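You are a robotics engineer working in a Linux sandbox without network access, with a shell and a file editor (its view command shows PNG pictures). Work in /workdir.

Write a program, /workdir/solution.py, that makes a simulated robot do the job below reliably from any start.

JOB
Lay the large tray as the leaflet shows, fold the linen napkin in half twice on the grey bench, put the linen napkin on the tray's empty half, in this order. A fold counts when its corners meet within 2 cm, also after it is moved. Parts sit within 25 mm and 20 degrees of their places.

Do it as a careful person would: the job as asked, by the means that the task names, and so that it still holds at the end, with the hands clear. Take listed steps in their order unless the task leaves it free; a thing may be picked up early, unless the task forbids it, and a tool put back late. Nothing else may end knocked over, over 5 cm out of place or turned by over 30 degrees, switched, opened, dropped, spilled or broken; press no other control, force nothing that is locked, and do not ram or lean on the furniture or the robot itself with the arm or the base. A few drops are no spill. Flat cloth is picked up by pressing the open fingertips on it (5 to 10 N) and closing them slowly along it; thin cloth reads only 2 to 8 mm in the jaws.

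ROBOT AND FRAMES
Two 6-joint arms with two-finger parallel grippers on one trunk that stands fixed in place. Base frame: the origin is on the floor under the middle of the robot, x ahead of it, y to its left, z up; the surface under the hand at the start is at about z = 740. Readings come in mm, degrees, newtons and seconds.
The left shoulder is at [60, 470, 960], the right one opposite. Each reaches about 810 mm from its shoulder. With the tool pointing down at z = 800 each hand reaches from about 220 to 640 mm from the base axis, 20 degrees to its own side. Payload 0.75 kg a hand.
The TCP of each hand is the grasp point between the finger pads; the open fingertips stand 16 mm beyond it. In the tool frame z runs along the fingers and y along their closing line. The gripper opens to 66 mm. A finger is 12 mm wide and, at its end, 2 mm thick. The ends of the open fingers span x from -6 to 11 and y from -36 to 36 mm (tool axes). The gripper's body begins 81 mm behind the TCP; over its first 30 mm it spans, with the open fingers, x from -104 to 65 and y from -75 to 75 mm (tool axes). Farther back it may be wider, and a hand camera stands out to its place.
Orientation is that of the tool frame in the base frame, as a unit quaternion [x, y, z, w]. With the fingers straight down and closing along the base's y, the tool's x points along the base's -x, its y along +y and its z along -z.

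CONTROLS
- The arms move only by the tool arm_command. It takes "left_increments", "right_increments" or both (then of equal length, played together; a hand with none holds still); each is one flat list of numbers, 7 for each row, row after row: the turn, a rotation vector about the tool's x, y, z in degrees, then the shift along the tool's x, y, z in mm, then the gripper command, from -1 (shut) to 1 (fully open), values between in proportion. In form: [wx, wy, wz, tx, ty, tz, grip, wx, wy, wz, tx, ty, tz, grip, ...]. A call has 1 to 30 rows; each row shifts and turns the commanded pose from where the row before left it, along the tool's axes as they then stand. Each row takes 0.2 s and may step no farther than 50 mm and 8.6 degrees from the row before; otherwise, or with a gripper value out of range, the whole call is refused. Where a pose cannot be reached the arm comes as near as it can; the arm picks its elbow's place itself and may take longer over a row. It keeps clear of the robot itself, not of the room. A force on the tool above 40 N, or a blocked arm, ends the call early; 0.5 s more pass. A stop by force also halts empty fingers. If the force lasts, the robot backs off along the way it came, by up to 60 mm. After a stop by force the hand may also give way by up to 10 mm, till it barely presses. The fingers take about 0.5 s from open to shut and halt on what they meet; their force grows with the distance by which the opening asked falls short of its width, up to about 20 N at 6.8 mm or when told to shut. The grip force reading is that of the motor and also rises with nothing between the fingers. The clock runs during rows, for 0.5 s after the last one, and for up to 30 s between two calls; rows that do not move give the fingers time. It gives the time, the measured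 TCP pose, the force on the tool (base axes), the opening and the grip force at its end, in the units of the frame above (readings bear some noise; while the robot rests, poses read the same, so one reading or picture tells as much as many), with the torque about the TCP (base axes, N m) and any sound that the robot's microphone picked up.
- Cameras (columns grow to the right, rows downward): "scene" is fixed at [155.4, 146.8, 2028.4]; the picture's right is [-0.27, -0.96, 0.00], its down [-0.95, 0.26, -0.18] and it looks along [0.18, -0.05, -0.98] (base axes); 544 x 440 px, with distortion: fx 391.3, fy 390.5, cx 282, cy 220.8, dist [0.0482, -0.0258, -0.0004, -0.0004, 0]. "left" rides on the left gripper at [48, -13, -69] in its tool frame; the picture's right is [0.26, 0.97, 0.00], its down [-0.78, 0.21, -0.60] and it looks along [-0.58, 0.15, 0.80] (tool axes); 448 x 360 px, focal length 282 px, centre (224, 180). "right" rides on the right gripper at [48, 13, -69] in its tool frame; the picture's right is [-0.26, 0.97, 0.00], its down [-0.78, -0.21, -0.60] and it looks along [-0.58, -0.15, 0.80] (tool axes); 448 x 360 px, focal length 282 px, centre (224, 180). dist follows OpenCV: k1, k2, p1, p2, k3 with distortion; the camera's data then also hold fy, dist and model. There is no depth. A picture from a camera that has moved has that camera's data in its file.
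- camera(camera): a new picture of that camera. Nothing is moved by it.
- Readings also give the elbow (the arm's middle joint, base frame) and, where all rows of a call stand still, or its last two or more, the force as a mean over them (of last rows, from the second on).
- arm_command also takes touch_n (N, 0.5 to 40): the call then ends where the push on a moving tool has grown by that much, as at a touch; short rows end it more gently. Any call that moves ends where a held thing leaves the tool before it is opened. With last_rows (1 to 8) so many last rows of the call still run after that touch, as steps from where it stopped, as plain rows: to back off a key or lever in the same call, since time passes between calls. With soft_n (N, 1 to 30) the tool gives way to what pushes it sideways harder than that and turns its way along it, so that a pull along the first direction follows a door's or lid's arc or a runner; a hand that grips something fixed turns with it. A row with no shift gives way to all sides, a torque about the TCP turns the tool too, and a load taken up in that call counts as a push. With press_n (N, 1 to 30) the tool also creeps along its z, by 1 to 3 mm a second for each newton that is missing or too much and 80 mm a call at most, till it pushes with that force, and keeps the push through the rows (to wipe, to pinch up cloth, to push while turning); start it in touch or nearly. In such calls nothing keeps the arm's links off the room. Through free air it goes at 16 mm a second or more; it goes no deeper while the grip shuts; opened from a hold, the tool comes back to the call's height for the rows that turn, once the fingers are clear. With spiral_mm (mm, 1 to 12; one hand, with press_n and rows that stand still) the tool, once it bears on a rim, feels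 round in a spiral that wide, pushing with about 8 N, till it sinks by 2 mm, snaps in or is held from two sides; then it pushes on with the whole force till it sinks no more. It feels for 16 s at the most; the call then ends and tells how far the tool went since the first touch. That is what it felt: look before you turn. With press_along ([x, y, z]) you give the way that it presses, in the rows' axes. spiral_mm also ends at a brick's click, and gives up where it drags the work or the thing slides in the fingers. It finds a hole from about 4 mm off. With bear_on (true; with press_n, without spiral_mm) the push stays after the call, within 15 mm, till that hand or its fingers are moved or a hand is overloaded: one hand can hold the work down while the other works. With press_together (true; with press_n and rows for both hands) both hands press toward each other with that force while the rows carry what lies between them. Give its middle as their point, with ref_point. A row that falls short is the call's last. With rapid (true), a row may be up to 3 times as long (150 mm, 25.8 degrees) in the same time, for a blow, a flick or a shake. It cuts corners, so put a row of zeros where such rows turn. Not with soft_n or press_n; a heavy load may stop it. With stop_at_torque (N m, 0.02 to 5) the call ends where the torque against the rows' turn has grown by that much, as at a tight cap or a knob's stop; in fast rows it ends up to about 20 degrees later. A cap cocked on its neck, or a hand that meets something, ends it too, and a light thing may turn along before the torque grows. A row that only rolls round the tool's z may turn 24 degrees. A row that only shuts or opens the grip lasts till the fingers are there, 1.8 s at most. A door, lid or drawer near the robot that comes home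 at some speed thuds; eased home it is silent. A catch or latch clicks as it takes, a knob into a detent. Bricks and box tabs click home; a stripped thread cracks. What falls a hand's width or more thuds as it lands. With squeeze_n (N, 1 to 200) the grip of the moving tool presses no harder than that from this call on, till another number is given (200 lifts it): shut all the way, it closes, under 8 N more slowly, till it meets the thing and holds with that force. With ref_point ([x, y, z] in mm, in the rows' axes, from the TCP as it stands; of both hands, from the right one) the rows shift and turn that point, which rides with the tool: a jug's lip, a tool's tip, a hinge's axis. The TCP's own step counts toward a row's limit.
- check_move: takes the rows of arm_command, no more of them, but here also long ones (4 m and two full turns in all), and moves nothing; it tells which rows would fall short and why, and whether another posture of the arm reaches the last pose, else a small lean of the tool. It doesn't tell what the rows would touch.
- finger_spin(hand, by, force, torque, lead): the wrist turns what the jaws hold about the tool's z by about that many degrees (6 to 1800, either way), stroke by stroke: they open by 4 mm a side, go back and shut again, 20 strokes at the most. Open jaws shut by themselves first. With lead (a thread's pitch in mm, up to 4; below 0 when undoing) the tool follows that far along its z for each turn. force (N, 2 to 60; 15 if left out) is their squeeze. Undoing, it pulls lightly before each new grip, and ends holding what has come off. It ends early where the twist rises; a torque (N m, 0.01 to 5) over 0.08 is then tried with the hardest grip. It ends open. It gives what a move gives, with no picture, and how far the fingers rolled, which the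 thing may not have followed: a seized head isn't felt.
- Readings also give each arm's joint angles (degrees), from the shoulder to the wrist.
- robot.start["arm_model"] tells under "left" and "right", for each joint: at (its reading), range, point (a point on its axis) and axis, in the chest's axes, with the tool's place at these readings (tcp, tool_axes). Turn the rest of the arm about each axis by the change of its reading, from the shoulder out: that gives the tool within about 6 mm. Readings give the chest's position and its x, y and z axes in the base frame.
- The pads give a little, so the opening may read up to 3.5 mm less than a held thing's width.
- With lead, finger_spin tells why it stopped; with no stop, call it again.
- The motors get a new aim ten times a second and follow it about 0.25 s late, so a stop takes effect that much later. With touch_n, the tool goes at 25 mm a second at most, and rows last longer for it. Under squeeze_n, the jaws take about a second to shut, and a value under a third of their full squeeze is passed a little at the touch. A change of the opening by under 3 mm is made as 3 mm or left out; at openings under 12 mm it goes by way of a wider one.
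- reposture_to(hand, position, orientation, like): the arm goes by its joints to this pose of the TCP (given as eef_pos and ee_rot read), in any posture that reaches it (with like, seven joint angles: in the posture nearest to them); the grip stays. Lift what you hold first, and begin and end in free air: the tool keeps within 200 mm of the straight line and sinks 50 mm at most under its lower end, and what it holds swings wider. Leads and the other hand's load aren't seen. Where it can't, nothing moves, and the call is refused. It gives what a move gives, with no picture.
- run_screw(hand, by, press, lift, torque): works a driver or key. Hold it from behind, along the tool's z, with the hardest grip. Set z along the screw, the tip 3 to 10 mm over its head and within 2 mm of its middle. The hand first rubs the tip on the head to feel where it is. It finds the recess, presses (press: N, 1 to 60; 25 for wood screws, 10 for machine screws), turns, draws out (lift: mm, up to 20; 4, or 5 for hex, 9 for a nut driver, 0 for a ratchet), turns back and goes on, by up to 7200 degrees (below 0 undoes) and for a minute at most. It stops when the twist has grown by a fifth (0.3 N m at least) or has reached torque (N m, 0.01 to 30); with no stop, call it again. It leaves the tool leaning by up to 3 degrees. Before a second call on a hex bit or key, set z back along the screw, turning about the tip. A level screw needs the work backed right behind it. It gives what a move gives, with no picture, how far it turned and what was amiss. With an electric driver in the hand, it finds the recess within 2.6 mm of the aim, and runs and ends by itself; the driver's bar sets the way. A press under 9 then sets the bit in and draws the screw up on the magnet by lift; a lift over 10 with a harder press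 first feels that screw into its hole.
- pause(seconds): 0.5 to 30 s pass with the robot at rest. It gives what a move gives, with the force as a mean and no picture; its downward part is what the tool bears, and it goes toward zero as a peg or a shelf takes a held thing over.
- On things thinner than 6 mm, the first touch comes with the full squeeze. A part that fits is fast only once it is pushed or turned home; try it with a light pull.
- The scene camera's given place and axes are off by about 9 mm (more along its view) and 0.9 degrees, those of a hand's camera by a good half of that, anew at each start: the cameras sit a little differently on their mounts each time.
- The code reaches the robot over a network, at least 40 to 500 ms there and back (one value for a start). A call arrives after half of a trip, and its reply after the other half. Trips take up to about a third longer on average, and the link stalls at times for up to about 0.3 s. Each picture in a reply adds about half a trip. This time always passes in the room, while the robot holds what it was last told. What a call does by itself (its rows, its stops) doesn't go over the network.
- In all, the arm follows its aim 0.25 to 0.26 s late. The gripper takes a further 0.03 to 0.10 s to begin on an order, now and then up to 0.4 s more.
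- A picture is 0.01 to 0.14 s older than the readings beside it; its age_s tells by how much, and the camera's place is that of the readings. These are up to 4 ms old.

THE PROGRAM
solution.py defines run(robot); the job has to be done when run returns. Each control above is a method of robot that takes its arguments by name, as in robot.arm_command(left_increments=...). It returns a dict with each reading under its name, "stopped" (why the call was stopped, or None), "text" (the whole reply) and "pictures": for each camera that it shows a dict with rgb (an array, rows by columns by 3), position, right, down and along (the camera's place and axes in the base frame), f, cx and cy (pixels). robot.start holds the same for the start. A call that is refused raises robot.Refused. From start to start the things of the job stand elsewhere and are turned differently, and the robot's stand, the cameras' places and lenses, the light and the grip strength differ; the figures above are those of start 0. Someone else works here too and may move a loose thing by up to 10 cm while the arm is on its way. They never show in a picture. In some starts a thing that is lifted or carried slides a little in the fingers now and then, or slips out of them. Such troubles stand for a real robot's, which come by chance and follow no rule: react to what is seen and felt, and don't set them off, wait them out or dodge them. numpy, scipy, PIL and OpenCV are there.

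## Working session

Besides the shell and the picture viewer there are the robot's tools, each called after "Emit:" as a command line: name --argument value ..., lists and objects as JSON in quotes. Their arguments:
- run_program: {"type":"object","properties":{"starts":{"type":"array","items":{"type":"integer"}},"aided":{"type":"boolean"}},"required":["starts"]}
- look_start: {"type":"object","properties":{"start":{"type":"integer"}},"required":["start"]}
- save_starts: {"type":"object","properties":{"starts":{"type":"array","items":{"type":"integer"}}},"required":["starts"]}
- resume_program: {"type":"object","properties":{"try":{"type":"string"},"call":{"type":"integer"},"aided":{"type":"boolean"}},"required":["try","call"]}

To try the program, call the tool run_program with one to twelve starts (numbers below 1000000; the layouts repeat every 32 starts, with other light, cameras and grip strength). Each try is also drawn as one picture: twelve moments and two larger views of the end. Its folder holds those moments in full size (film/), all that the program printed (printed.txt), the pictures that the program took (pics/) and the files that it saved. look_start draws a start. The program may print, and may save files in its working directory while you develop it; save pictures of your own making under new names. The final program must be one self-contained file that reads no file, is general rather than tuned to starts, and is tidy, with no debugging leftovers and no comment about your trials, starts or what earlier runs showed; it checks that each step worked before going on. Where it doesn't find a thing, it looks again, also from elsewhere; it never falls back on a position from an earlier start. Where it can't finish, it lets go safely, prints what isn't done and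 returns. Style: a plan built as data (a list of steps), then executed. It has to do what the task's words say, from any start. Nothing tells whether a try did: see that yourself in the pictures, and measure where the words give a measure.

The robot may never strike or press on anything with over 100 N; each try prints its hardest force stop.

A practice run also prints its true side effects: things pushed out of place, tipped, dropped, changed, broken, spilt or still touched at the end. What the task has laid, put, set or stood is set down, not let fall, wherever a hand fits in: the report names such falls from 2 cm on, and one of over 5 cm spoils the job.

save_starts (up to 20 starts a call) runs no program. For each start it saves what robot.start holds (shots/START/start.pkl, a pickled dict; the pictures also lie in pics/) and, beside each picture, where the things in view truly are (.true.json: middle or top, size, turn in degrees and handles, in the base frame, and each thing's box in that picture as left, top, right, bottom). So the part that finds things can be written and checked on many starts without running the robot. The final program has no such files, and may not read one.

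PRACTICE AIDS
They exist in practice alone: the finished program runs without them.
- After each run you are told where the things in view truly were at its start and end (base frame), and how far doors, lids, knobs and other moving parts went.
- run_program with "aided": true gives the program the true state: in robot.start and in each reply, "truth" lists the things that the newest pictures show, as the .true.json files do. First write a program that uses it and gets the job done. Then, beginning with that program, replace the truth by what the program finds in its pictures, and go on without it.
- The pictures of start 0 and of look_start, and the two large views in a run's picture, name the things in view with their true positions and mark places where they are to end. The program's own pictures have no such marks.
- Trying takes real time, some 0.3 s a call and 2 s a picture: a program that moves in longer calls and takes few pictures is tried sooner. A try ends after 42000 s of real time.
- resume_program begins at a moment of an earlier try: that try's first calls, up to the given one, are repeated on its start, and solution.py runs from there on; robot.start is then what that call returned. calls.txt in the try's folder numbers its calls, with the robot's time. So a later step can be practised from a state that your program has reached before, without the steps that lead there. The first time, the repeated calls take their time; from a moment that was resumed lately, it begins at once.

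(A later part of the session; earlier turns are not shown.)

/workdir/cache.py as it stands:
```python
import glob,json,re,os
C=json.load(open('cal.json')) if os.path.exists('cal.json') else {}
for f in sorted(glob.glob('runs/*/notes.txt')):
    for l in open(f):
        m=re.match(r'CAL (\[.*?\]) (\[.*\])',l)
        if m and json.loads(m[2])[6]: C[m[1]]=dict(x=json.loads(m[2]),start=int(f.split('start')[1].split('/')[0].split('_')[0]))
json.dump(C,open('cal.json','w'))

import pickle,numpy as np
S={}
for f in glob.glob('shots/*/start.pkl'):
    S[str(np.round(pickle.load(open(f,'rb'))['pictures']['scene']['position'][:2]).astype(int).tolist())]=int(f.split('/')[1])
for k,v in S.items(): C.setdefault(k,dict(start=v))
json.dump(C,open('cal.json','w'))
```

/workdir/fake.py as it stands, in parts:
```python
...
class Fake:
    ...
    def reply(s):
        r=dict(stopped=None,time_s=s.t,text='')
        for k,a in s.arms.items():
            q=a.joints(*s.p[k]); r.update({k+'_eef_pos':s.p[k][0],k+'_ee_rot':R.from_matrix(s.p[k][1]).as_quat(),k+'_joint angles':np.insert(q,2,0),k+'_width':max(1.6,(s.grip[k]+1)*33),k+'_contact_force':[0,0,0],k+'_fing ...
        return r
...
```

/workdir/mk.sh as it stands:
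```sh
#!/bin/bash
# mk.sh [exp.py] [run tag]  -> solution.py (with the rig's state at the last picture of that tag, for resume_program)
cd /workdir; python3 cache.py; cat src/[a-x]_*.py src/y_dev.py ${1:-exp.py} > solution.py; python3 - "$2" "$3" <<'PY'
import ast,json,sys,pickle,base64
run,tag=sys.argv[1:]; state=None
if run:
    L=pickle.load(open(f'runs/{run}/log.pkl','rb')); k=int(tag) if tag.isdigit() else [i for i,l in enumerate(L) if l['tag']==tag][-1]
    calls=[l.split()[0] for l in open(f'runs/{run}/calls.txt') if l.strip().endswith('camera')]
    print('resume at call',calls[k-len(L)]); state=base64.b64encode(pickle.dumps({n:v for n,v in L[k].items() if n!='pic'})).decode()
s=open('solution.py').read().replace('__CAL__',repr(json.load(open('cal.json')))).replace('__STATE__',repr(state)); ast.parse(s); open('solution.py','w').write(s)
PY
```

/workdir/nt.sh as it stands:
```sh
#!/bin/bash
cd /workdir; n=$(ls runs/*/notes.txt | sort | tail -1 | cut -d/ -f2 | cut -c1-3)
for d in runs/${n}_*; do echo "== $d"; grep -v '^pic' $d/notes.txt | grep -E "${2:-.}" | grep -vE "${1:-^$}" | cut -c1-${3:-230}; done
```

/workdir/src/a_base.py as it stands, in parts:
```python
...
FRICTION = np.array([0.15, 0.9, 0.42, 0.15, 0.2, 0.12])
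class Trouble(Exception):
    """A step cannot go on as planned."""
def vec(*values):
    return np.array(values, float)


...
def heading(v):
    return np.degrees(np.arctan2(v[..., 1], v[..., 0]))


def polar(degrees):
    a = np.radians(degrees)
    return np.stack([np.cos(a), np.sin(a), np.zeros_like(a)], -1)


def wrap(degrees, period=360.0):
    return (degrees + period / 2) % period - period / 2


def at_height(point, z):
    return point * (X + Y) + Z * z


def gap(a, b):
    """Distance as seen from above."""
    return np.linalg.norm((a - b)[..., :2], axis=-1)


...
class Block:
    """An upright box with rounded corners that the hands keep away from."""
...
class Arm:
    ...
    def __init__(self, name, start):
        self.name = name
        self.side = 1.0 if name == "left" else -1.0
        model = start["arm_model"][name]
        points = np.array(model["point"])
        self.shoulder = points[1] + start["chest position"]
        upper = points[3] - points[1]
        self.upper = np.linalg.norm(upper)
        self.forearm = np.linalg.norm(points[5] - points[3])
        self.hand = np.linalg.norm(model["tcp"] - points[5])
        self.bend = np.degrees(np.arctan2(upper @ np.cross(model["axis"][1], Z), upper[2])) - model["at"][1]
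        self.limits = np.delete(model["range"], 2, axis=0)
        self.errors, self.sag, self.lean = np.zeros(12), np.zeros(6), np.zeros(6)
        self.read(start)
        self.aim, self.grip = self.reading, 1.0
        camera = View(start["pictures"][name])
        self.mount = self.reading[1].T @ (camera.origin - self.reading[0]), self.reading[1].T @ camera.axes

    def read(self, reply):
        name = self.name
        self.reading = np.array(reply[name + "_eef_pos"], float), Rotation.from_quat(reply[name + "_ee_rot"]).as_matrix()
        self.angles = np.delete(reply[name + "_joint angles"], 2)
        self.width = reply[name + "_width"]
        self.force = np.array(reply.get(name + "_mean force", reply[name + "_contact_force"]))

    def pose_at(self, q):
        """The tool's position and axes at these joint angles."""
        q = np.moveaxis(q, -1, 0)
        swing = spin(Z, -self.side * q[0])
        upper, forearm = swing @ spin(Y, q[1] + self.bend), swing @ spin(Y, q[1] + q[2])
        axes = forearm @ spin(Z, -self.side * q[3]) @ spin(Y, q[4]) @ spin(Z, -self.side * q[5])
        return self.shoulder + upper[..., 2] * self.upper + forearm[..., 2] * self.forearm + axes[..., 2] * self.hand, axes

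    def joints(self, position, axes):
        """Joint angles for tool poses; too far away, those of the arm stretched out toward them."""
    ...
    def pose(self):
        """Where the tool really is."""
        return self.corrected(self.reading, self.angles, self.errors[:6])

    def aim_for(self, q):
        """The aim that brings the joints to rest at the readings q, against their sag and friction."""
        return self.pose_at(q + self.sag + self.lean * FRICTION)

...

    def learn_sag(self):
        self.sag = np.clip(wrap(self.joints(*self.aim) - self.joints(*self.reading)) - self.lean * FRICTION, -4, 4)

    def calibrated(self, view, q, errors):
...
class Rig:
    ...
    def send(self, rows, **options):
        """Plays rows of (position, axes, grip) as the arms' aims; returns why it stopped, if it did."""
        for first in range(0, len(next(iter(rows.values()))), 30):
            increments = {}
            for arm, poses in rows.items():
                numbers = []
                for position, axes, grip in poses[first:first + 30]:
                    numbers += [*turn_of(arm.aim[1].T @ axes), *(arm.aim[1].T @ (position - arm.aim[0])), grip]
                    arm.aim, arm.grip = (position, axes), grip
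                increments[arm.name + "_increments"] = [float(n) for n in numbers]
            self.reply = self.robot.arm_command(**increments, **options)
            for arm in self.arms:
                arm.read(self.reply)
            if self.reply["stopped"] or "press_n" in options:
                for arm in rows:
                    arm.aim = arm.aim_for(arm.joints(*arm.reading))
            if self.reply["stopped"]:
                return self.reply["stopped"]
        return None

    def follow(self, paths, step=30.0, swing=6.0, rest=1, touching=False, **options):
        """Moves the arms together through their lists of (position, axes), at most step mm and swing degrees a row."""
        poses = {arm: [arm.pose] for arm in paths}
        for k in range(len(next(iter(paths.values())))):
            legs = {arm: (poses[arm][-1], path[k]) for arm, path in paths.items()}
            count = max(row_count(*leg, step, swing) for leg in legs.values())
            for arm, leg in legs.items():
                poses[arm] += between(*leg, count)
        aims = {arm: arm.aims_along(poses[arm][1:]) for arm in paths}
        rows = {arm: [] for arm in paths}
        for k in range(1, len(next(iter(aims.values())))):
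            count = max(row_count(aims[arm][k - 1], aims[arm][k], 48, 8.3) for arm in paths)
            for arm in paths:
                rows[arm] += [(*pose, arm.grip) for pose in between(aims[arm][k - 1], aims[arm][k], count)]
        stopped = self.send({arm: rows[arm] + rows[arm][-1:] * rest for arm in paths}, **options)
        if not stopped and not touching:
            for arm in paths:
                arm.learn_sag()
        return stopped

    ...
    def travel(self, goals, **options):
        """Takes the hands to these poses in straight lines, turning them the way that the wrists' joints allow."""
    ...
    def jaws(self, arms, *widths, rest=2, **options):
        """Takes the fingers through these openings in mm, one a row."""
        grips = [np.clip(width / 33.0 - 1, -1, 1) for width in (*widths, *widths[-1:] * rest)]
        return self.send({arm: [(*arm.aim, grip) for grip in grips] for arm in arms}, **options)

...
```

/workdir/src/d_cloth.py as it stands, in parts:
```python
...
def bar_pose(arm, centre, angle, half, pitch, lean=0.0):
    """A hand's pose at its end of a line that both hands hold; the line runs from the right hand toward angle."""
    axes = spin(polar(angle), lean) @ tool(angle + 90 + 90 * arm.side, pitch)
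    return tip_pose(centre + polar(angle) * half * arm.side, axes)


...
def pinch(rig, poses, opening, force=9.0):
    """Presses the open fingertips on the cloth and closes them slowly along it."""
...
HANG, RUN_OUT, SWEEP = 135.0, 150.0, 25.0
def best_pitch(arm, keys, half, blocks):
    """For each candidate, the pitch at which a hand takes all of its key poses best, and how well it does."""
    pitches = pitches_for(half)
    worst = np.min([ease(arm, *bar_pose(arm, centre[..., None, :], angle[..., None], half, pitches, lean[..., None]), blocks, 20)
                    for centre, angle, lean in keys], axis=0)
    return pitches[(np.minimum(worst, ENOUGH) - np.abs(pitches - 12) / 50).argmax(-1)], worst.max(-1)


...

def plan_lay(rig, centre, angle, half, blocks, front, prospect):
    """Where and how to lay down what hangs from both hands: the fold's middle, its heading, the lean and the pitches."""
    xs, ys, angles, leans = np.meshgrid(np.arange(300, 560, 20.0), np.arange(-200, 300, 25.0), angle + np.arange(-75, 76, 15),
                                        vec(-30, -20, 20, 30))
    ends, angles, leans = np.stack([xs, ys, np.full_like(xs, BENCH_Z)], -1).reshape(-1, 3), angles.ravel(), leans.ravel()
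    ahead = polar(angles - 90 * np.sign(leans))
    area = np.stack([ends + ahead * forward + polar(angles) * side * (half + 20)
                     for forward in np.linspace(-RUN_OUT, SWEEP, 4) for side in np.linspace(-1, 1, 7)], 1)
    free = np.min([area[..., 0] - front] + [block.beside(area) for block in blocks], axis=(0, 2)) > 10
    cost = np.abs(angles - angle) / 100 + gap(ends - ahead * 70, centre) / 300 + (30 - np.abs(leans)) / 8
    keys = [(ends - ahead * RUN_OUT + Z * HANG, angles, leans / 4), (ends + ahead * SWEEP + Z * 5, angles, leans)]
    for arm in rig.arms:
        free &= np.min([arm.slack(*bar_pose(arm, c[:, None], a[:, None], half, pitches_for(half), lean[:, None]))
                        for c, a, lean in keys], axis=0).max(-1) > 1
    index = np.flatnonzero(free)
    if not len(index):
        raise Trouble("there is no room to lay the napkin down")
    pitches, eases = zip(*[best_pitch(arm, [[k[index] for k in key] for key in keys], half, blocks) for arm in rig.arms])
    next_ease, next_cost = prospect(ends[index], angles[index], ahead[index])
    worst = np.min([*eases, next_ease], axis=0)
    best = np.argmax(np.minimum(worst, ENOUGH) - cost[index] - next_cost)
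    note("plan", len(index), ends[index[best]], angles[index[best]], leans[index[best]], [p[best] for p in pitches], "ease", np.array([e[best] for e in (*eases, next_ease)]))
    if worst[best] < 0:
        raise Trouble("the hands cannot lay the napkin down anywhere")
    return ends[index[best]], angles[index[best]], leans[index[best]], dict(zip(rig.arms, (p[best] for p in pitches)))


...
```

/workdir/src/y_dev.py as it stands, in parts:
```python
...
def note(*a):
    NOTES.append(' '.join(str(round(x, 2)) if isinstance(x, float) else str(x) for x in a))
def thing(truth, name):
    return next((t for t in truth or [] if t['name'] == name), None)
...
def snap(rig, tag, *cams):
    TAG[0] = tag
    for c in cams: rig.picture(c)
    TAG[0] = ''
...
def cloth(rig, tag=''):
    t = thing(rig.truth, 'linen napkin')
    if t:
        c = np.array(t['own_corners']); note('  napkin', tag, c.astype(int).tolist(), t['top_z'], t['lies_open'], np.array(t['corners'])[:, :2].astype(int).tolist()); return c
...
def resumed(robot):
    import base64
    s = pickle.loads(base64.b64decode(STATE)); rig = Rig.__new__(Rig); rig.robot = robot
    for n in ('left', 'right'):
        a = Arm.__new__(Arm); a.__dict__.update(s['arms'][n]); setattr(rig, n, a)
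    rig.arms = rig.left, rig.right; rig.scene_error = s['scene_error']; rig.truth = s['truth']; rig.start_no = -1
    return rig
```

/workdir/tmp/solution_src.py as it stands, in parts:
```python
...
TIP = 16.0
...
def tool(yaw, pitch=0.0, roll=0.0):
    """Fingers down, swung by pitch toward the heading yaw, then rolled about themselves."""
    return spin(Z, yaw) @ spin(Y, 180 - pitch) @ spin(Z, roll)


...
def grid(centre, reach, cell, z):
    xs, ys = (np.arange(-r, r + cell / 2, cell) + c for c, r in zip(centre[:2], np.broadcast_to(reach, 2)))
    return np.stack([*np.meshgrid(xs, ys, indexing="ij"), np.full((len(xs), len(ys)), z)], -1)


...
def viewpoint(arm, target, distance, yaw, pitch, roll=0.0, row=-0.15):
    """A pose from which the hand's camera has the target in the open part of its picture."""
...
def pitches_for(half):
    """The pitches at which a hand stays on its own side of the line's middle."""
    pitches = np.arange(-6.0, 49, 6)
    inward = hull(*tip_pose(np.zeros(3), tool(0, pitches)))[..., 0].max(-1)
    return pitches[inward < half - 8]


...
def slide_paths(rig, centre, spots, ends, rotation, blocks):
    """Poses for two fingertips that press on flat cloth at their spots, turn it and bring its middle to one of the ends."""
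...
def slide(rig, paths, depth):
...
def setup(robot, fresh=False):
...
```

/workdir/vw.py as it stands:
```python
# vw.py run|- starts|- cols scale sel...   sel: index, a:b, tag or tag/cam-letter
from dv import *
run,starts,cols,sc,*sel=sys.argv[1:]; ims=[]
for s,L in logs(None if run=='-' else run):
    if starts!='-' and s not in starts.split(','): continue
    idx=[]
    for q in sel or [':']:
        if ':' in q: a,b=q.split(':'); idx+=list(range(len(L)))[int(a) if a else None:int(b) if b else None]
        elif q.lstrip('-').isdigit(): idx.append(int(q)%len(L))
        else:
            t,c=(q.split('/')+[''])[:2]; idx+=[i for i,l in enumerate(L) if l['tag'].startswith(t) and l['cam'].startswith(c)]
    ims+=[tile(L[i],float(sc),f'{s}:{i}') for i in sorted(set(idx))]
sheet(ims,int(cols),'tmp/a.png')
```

```bash
cd /workdir && python3 - <<'EOF'
s=open('src/a_base.py').read()
s=s.replace("self.errors, self.sag, self.lean = np.zeros(12), np.zeros(6), np.zeros(6)","self.errors, self.lean = np.zeros(12), np.zeros(6)")
s=s.replace('''against their sag and friction."""
        return self.pose_at(q + self.sag + self.lean * FRICTION)''','''against their friction."""
        return self.pose_at(q + self.lean * FRICTION)''')
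s=s.replace('''    def learn_sag(self):
        self.sag = np.clip(wrap(self.joints(*self.aim) - self.joints(*self.reading)) - self.lean * FRICTION, -4, 4)
''','''    def settle(self, depth=0.0):
        """Reckons the present aim from where the arm has come to rest, pressing down by depth."""
        position, axes = self.aim_for(self.joints(*self.reading))
        self.aim = position - Z * depth, axes
''')
s=s.replace('''                    arm.aim = arm.aim_for(arm.joints(*arm.reading))
''','''                    arm.settle(1.7 * options.get("press_n", 0))
''')
s=s.replace('''        if not stopped and not touching:
            for arm in paths:
                arm.learn_sag()''','''        if rest and not touching:
            for arm in paths:
                arm.settle()''')
open('src/a_base.py','w').write(s)
s=open('src/y_dev.py').read()
s=s.replace("setattr(rig, n, a)","setattr(rig, n, a); a.settle()")
open('src/y_dev.py','w').write(s)
s=open('src/d_cloth.py').read()
s=s.replace("def plan_lay(rig, centre, angle, half, blocks, front, prospect):","def plan_lay(rig, centre, angle, half, blocks, front, prospect, HANG=135.0, RUN_OUT=150.0, SWEEP=25.0):")
open('src/d_cloth.py','w').write(s)
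EOF
cat > lib2.py <<'EOF'
A = np.array
def outline(rig): return np.array(thing(rig.truth, 'linen napkin')['corners'])
def view(rig, tag, c):
    rig.left.grip = rig.right.grip = 1
    rig.travel({a: viewpoint(a, at_height(c, 740) + Y * a.side * 30, 280, heading(c - a.shoulder), 5) for a in rig.arms}, rest=2); snap(rig, tag, 'left', 'right')
    return cloth(rig, tag)
def fold(rig, tag, c0, a0, half, prospect, opening, blocks, front, force=9, sweep_z=5, sweep=None, loose=14):
    ridge = opening / 2 + 6; hang = 140 - ridge + 16; run_out = hang + 15; sweep = sweep or ridge + 5
    c1, a1, lean, P1 = plan_lay(rig, c0, a0, half, blocks, front, prospect, hang, run_out, sweep)
    d = polar(a1 - 90 * np.sign(lean)); top = c1 - d * run_out + Z * hang
    P0 = {a: best_pitch(a, [(c0, A(a0), A(0.))], half, blocks) for a in rig.arms}
    note(tag, 'pitches', A(list(P0.values())).ravel())
    if min(p[1] for p in P0.values()) < 0: raise Trouble('pinch')
    rig.travel({a: bar_pose(a, c0 + Z * 90, a0, max(half + 30, 130), P0[a][0]) for a in rig.arms})
    held = pinch(rig, {a: bar_pose(a, c0, a0, half, P0[a][0]) for a in rig.arms}, opening, force)
    snap(rig, tag + 'shut', 'left', 'right')
    cloth(rig, 'pinched')
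    def at(c, angle, l, t): return {a: bar_pose(a, c, angle, half - 2, P0[a][0] + (P1[a] - P0[a][0]) * t, l) for a in rig.arms}
    def go(keys, **o): return rig.follow({a: [k[a] for k in keys] for a in rig.arms}, **o)
    go([at(c0 + Z * 25, a0, 0, 0)], step=10); note('lifted', [a.pose[0] - at(c0 + Z * 25, a0, 0, 0)[a][0] for a in rig.arms])
    if min(a.width for a in rig.arms) < 0.8: raise Trouble('lost %s' % [a.width for a in rig.arms])
    ts = np.linspace(0, 1, 5)[1:]
    go([at(c0 + Z * 25 + (top - c0 - Z * 25) * t, a0 + (a1 - a0) * t, lean / 4 * t, t) for t in ts], step=18, rest=3)
    snap(rig, tag + 'hang', 'right'); note([a.width for a in rig.arms], rig.reply['stopped']); cloth(rig, 'hang')
    go([at(top + d * 35 - Z * 20, a1, lean / 3, 1), at(c1 - d * 8 + Z * 10, a1, lean, 1), at(c1 + Z * 5, a1, lean, 1)], step=14)
    note([(a.width, a.pose[0] - at(c1 + Z * 5, a1, lean, 1)[a][0]) for a in rig.arms], rig.reply['stopped']); snap(rig, tag + 'laid', 'right'); cloth(rig, 'laid')
    rig.jaws(rig.arms, loose); go([at(c1 + d * sweep + Z * sweep_z, a1, lean, 1), at(c1 + d * sweep + Z * 80, a1, lean / 2, 1)], step=10)
    return view(rig, tag + 'end', c1 - d * 50), d, a1
def strip_line(rig, c, in_spine, in_free):
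    o = outline(rig); centre = at_height(o.mean(0), 741)
    e = np.roll(o, -1, 0) - o; angle = wrap(heading(e[np.argmax(np.linalg.norm(e, axis=1))]), 180); d = polar(angle - 90)
    spine = np.sort((o - centre) @ d)[2:].mean(); free = np.sort((c - centre) @ d)[2:].mean(); along_ = polar(angle); centre = centre + along_ * ((c.mean(0) - centre) @ along_)
    P, Q = centre + d * (spine - in_spine), centre + d * (free + in_free)
    return (P + Q) / 2, heading(Q - P), gap(P, Q) / 2
def spread(c): return round(np.linalg.norm(c[:, None] - c, axis=2).max())
B1 = [Block(vec(440, -415, 0), 0, (266, 381), 756, 70), Block(vec(337, 254, 0), 0, (153, 153), 761, 76), Block(vec(594, 213, 0), 0, (140, 140), 803, 70)]
EOF
sed -i 's#src/y_dev.py ${1:-exp.py}#src/y_dev.py lib2.py ${1:-exp.py}#' mk.sh
cat > exp.py <<'EOF'
@dev
def run(robot):
    rig = resumed(robot); c = cloth(rig)
    c0, a0, half = strip_line(rig, c, 22, 20)
    c, d, a1 = fold(rig, '2', c0, a0, half, lambda e, a, d: (e[:, 0] * 0 + 9, (d[:, 0] < 0) * 3), 52, B1, 250)
    note('RESULT2', spread(c), (c - c.mean(0)).ravel())
EOF
./mk.sh exp.py 016_start33 slid
```

```text
resume at call 27
```

Emit:
resume_program --try "016_start33" --call 27 --aided true

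```text
start 33: the program ran to its end; ended at 84 s after 18 calls; force stops 0; side effects: none; picture: runs/018_start33/film.png
truly, at the start (base frame, mm): green saucer middle [337.0, 254.0, 751.0], turned -117.0 degrees; green cup middle [594.0, 213.0, 771.0], turned 32.0 degrees; sugar sachet middle [635.0, -357.0, 781.0], turned -95.0 degrees; linen napkin middle [450.0, -50.0, 740.0], its own corners [[305.0, 85.0, 740.0], [315.0, -195.0, 740.0], [595.0, -185.0, 740.0], [585.0, 95.0, 740.0]], 100% lying open; grey bench top [610.0, -150.0, 740.0], turned -90.0 degrees; tray's empty half top [440.0, -332.0, 748.0], turned -90.0 degrees; large wooden tray middle [440.0, -415.0, 748.0], turned -90.0 degrees; sugar holder middle [635.0, -357.0, 752.0], turned -95.0 degrees; leaflet middle [806.0, -377.0, 873.0], turned -96.0 degrees
truly, at the end (base frame, mm): green saucer middle [337.0, 254.0, 751.0], turned -117.0 degrees; green cup middle [594.0, 213.0, 771.0], turned 32.0 degrees; sugar sachet middle [635.0, -357.0, 781.0], turned -95.0 degrees; linen napkin middle [396.0, -22.0, 747.0], its own corners [[326.0, 42.0, 741.0], [365.0, 44.0, 740.0], [359.0, 60.0, 744.0], [334.0, 42.0, 746.0]], 22% lying open; grey bench top [610.0, -150.0, 740.0], turned -90.0 degrees; tray's empty half top [440.0, -332.0, 748.0], turned -90.0 degrees; large wooden tray middle [440.0, -415.0, 748.0], turned -90.0 degrees; sugar holder middle [635.0, -357.0, 752.0], turned -95.0 degrees
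```

```bash
cd /workdir; ./nt.sh; python3 vw.py - - 3 1.0
```

```text
== runs/018_start33
  napkin  [[257, 4, 740], [537, 7, 740], [538, 7, 741], [258, 2, 741]] 751.0 0.47 [[257, 4], [263, -120], [538, -118], [538, 7]]
plan 159 [420. -25. 740.] 90.61 20.0 [np.float64(36.0), np.float64(36.0)] ease [4.9 4.9 9. ]
2 pitches [36.   7.5 36.   7.5]
pinch left level -0.39 slide [ 2.8 -3.5  1.9] w 2.0 None
pinch right level -0.24 slide [7.7 4.6 0.4] w 2.0 None
  napkin pinched [[283, -5, 742], [503, 18, 740], [501, 21, 741], [285, -8, 742]] 761.0 0.37 [[283, -5], [301, -130], [518, -102], [501, 21]]
lifted [array([-6.2,  1.4, -0.1]), array([-8.6, -2.3,  1.8])]
[2.0, 2.0] None
  napkin hang [[263, 24, 747], [293, 40, 760], [300, 47, 768], [255, 28, 761]] 881.0 0.06 [[255, 28], [250, -84], [307, -76], [300, 47]]
[(2.0, array([ 0.9, -0.2,  1. ])), (2.0, array([ 1.4,  0.4, -0.2]))] None
  napkin laid [[304, 26, 741], [342, 35, 740], [336, 50, 744], [312, 28, 746]] 761.0 0.21 [[304, 26], [319, -94], [426, -82], [427, 36]]
  napkin 2end [[326, 42, 741], [365, 44, 740], [359, 60, 744], [334, 42, 746]] 759.0 0.22 [[325, -80], [445, -82], [458, 29], [326, 42]]
RESULT2 39 [-20.   -5.   -1.8  19.   -3.   -2.8  13.   13.    1.2 -12.   -5.    3.2]
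```

View /workdir/tmp/a.png

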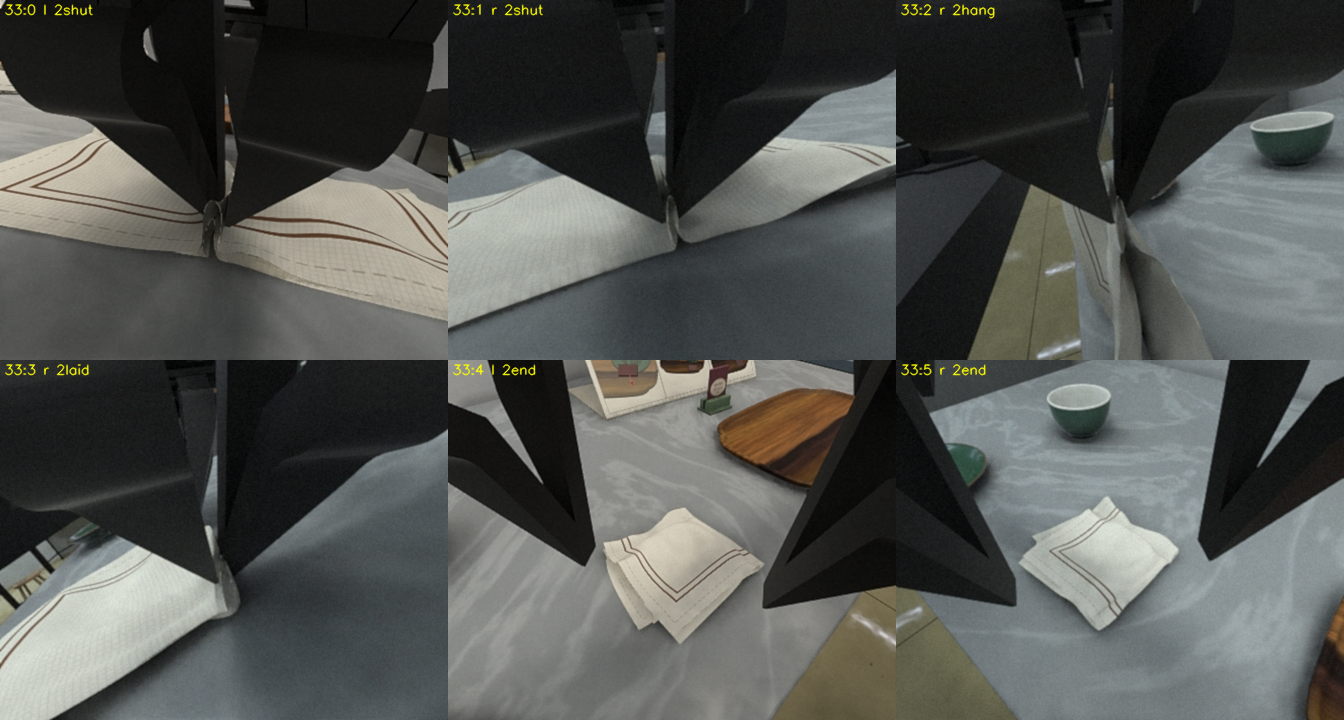

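```bash
cd /workdir; python3 vw.py 016 0,65,97,129 4 0.85 1end slid; grep -h -E 'slide to|^plan' runs/016_start{0,1,33,65,97,128,129,161}/notes.txt | sed 's/np.float64//g' | cut -c1-120
```

```text
plan 265 [380. -50. 740.] 92.05 -30.0 [(12.0), (6.0)] ease [8.2 7.  9. ]
slide to [395. -50. 741.] [(3.9877885437718796), (4.935229641207585)] 7.55
plan 268 [440. -25. 740.] 87.73 20.0 [(42.0), (42.0)] ease [1.7 1.7 9. ]
plan 139 [420. -50. 740.] 92.05 20.0 [(12.0), (12.0)] ease [8.3 8.5 9. ]
slide to [395.  25. 741.] [(3.3784972372952375), (3.657130202725682)] 2.74
plan 146 [420.   0. 740.] 90.82 20.0 [(42.0), (42.0)] ease [1.7 1.7 9. ]
plan 139 [380. -50. 740.] 92.05 -30.0 [(12.0), (12.0)] ease [8.2 9.7 9. ]
slide to [395. -50. 741.] [(4.030451974843156), (0.2355347763394775)] 7.55
plan 149 [420. -50. 740.] 90.61 20.0 [(36.0), (36.0)] ease [4.9 4.9 9. ]
plan 140 [420. -50. 740.] 92.05 20.0 [(12.0), (12.0)] ease [8.4 8.5 9. ]
slide to [395.  40. 741.] [(3.3506116357361293), (3.1080564796668377)] 0.55
plan 139 [380. -50. 740.] 92.05 -30.0 [(12.0), (12.0)] ease [8.2 9.7 9. ]
slide to [395. -50. 741.] [(3.0543579551803455), (0.11205953634429673)] 7.55
plan 156 [440. -25. 740.] 93.25 20.0 [(36.0), (36.0)] ease [4.9 4.9 9. ]
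plan 266 [380. -50. 740.] 92.05 -30.0 [(12.0), (6.0)] ease [8.2 7.  9. ]
slide to [395. -50. 741.] [(3.6687095429980445), (0.014556522720852172)] 7.55
plan 264 [440. -50. 740.] 90.61 20.0 [(42.0), (42.0)] ease [1.7 1.7 9. ]
plan 139 [420. -50. 740.] 92.05 20.0 [(12.0), (12.0)] ease [8.3 8.5 9. ]
slide to [395.  55. 741.] [(2.138362513876473), (1.1448759282902)] 0.55
plan 141 [420.   0. 740.] 86.33 20.0 [(42.0), (42.0)] ease [1.7 1.7 9. ]
plan 139 [380. -50. 740.] 92.05 -30.0 [(12.0), (12.0)] ease [8.2 9.7 9. ]
slide to [395. -50. 741.] [(4.538035060303609), (5.175206927935477)] 7.55
plan 137 [440. -25. 740.] 86.76 20.0 [(42.0), (42.0)] ease [1.7 1.7 9. ]
```

View /workdir/tmp/a.png

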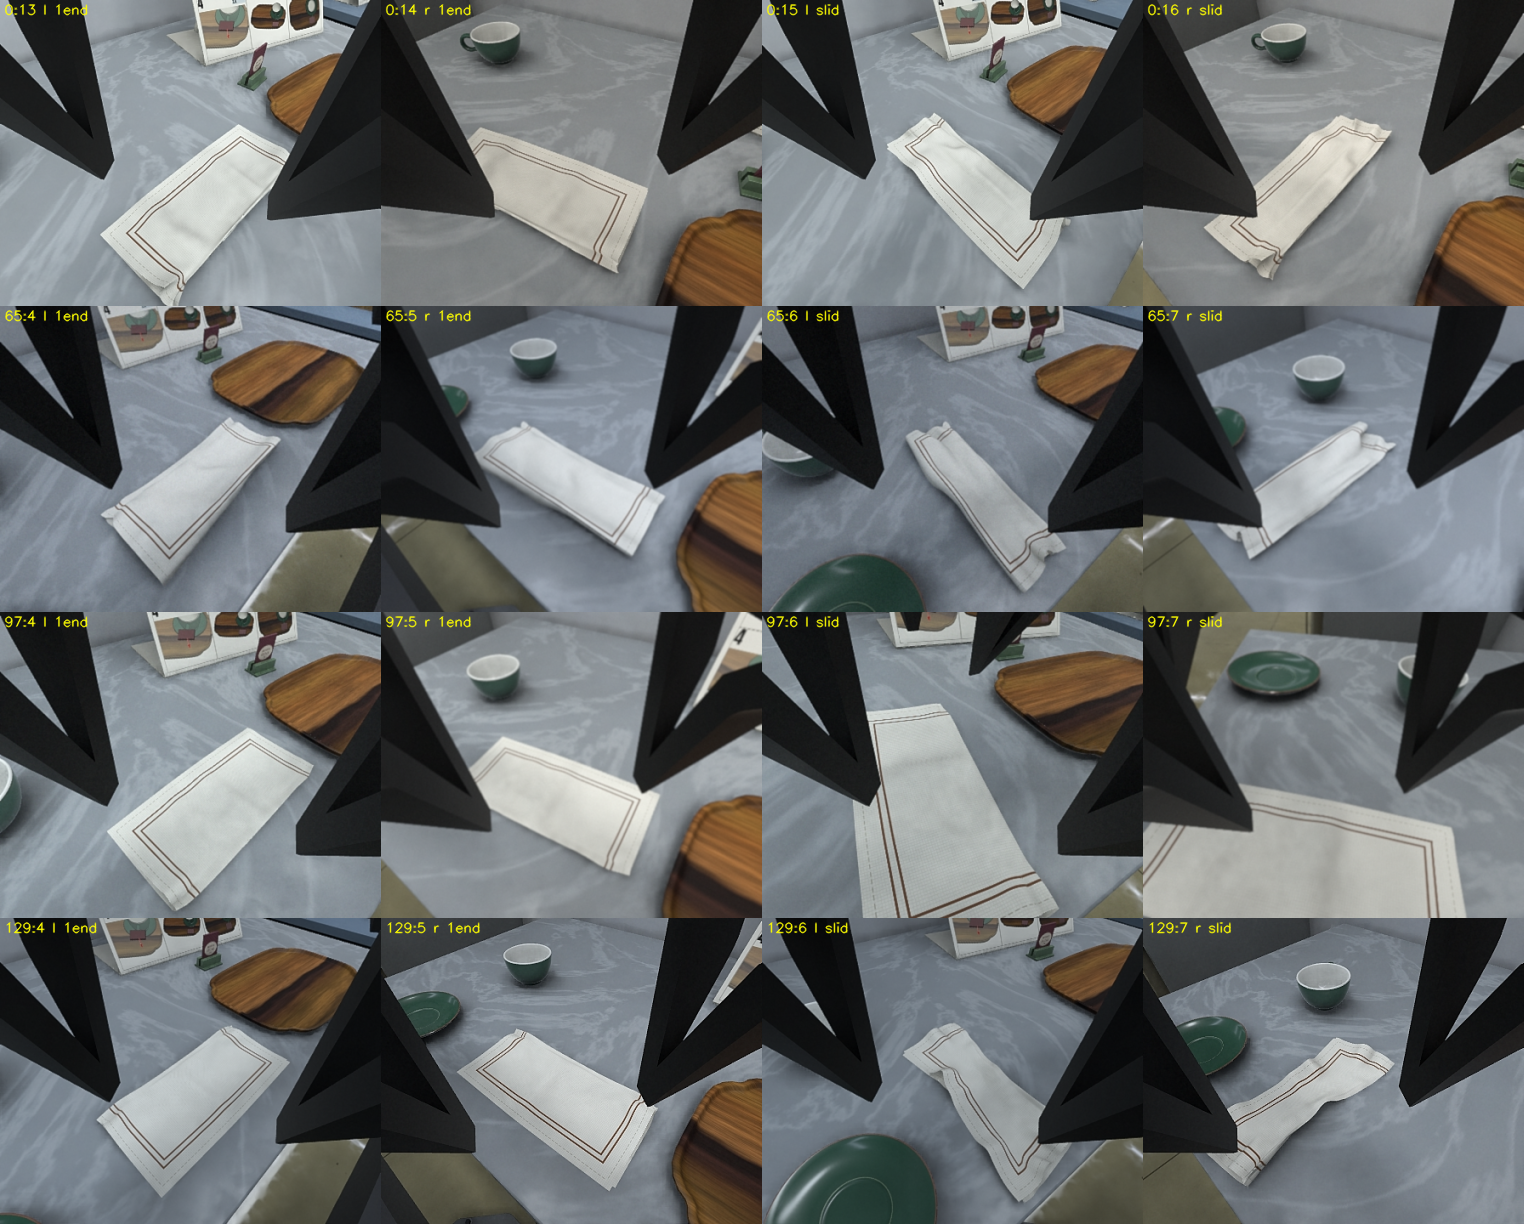

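```bash
cd /workdir && cat >> lib2.py <<'EOF'
def scene_blocks(rig):
    snap(rig, 'start', 'scene'); T = rig.truth
    tray = A(thing(T, 'large wooden tray')['centre']); front = tray[0] - 190
    return tray, front, [Block(tray, 0, (266, 381), 756, 70), Block(A(thing(T, 'green saucer')['centre']), 0, (153, 153), 761, 76), Block(A(thing(T, 'green cup')['centre']), 0, (140, 140), 803, 70)]
def mism(c, d):
    o = np.argsort(c @ np.cross(Z, d)); return (c[o[0]] - c[o[1]])[:2], (c[o[2]] - c[o[3]])[:2]
def rel(rig, tag, c, origin, d):
    n = np.cross(Z, d); order = np.argsort(rig.order)
    note(tag, 'spread', spread(c), 'back', ((origin - c) @ d)[order].round().astype(int), 'side', ((c - origin) @ n)[order].round().astype(int), 'down', (origin - c)[order, 2].round().astype(int), thing(rig.truth, 'linen napkin')['lies_open'], [a.width for a in rig.arms])
EOF
cat > exp.py <<'EOF'
@dev
def run(robot):
    rig = setup(robot); n = rig.start_no
    variant = [1, 33, 65, 97, 129, 161, 0, 32, 64, 96, 128, 193].index(n)
    rig.travel({a: (vec(400, a.side * 250, 960), tool(-a.side * 60)) for a in rig.arms})
    tray, front, blocks = scene_blocks(rig); c = cloth(rig)
    open1 = [40, 48, 56][variant % 3]; two = variant in (2, 4, 6, 9); open2 = [56, 66, 48, 56][variant % 4]; bias = [0, 10][variant // 3 % 2]
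    note('variant', open1, 'two' if two else 'one', open2, bias)
    c0, a0 = c.mean(0), 90 + wrap(heading(c[0] - c[1]) - 90, 90)
    c, d, a1 = fold(rig, '1', c0, a0, 124, lambda e, a, d: (e[:, 0] * 0 + 9, (d[:, 0] > 0) * 3), open1, blocks, front)
    note('RESULT1', *mism(c, d), thing(rig.truth, 'linen napkin')['lies_open'])
    o = outline(rig); centre = at_height(o.mean(0), 741)
    e = np.roll(o, -1, 0) - o; angle = 90 + wrap(heading(e[np.argmax(np.linalg.norm(e, axis=1))]) - 90, 180)
    if two:
        rotation = wrap(-90 - heading(polar(angle + 90)))
        spots = {a: centre + polar(angle) * a.side * 112 + polar(angle + 90) * a.side * 44 for a in rig.arms}
        ends = grid((410, -40), (15, 30), 15.0, 741).reshape(-1, 3)
        opt = slide_paths(rig, centre, spots, ends, rotation, blocks)
        worst = np.min([v[2] for v in opt.values()], 0); k = np.argmax(np.minimum(worst, 2) - gap(ends, centre) / 30)
        slide(rig, {a: list(zip(v[0][:, k], v[1][:, k])) for a, v in opt.items()}, 3); c = view(rig, 'slid', ends[k]); note('RESULT_slid', *mism(c, -Y), thing(rig.truth, 'linen napkin')['lies_open'])
        c0, a0, half = strip_line(rig, c, 22, 20); arms = rig.arms; pitch = pitches_for(half).max(); a1 = 90; d = X; start = vec(275 if front > 220 else 260, -25, 740); eye = 'right'
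    else:
        a0 = angle - 90; c0 = centre + polar(a0) * bias + polar(angle) * ((c.mean(0) - centre) @ polar(angle)); half = 0; arms = [rig.right]; pitch = 15; a1 = 0; d = -Y; start = vec(410, 30, 740); eye = 'left'
        rig.travel({rig.left: viewpoint(rig.left, vec(410, -20, 790), 300, -50, 25)})
    rig.order = c @ polar(a0 - 90)
    rig.travel({a: bar_pose(a, c0 + Z * 70, a0, half * 2.5, pitch) for a in arms})
    pinch(rig, {a: bar_pose(a, c0, a0, half, pitch) for a in arms}, open2)
    mid = lambda: np.mean([a.pose[0] + a.pose[1][:, 2] * TIP for a in arms], 0)
    snap(rig, '2shut', eye); rel(rig, 'REL pinched', cloth(rig), mid(), polar(a0 - 90))
    def go(keys, **o): return rig.follow({a: [bar_pose(a, c, an, max(half - 2, 0), pitch, l) for c, an, l in keys] for a in arms}, **o)
    go([(c0 + Z * 25, a0, 0)], step=10)
    H = 140 - open2 / 2 + 10
    paths = [([(35, H - 20), (H + 7, 10), (H + 15, 5)], 25), ([(25, H - 20), (95, H - 50), (H + 52, 10), (H + 60, 5)], 25), ([(35, H - 20), (H + 7, 10), (H + 60, 5)], 25 if two else 35)]
    for k in np.roll(range(3), variant):
        path, lean = paths[k]
        go([(start + Z * (H + 10), a1, 8)], step=18, rest=3); snap(rig, f'2hang{k}', eye); rel(rig, 'REL hang', cloth(rig), mid(), d)
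        go([(start + d * f + Z * z, a1, 8 + (lean - 8) * min(1, (H - z) / (H - 10))) for f, z in path], step=14)
        snap(rig, f'2laid{k}', eye); rel(rig, f'REL laid{k}', cloth(rig), mid(), d); end = start + d * path[-1][0]
    rig.jaws(arms, 16); sweep = open2 / 2 + 8; go([(end + d * sweep + Z * 7, a1, lean), (end + d * sweep + Z * 80, a1, lean / 2)], step=10)
    rel(rig, 'REL end', view(rig, '2end', end - d * 40), end, d)
EOF
./mk.sh
```

```text
(no output)
```

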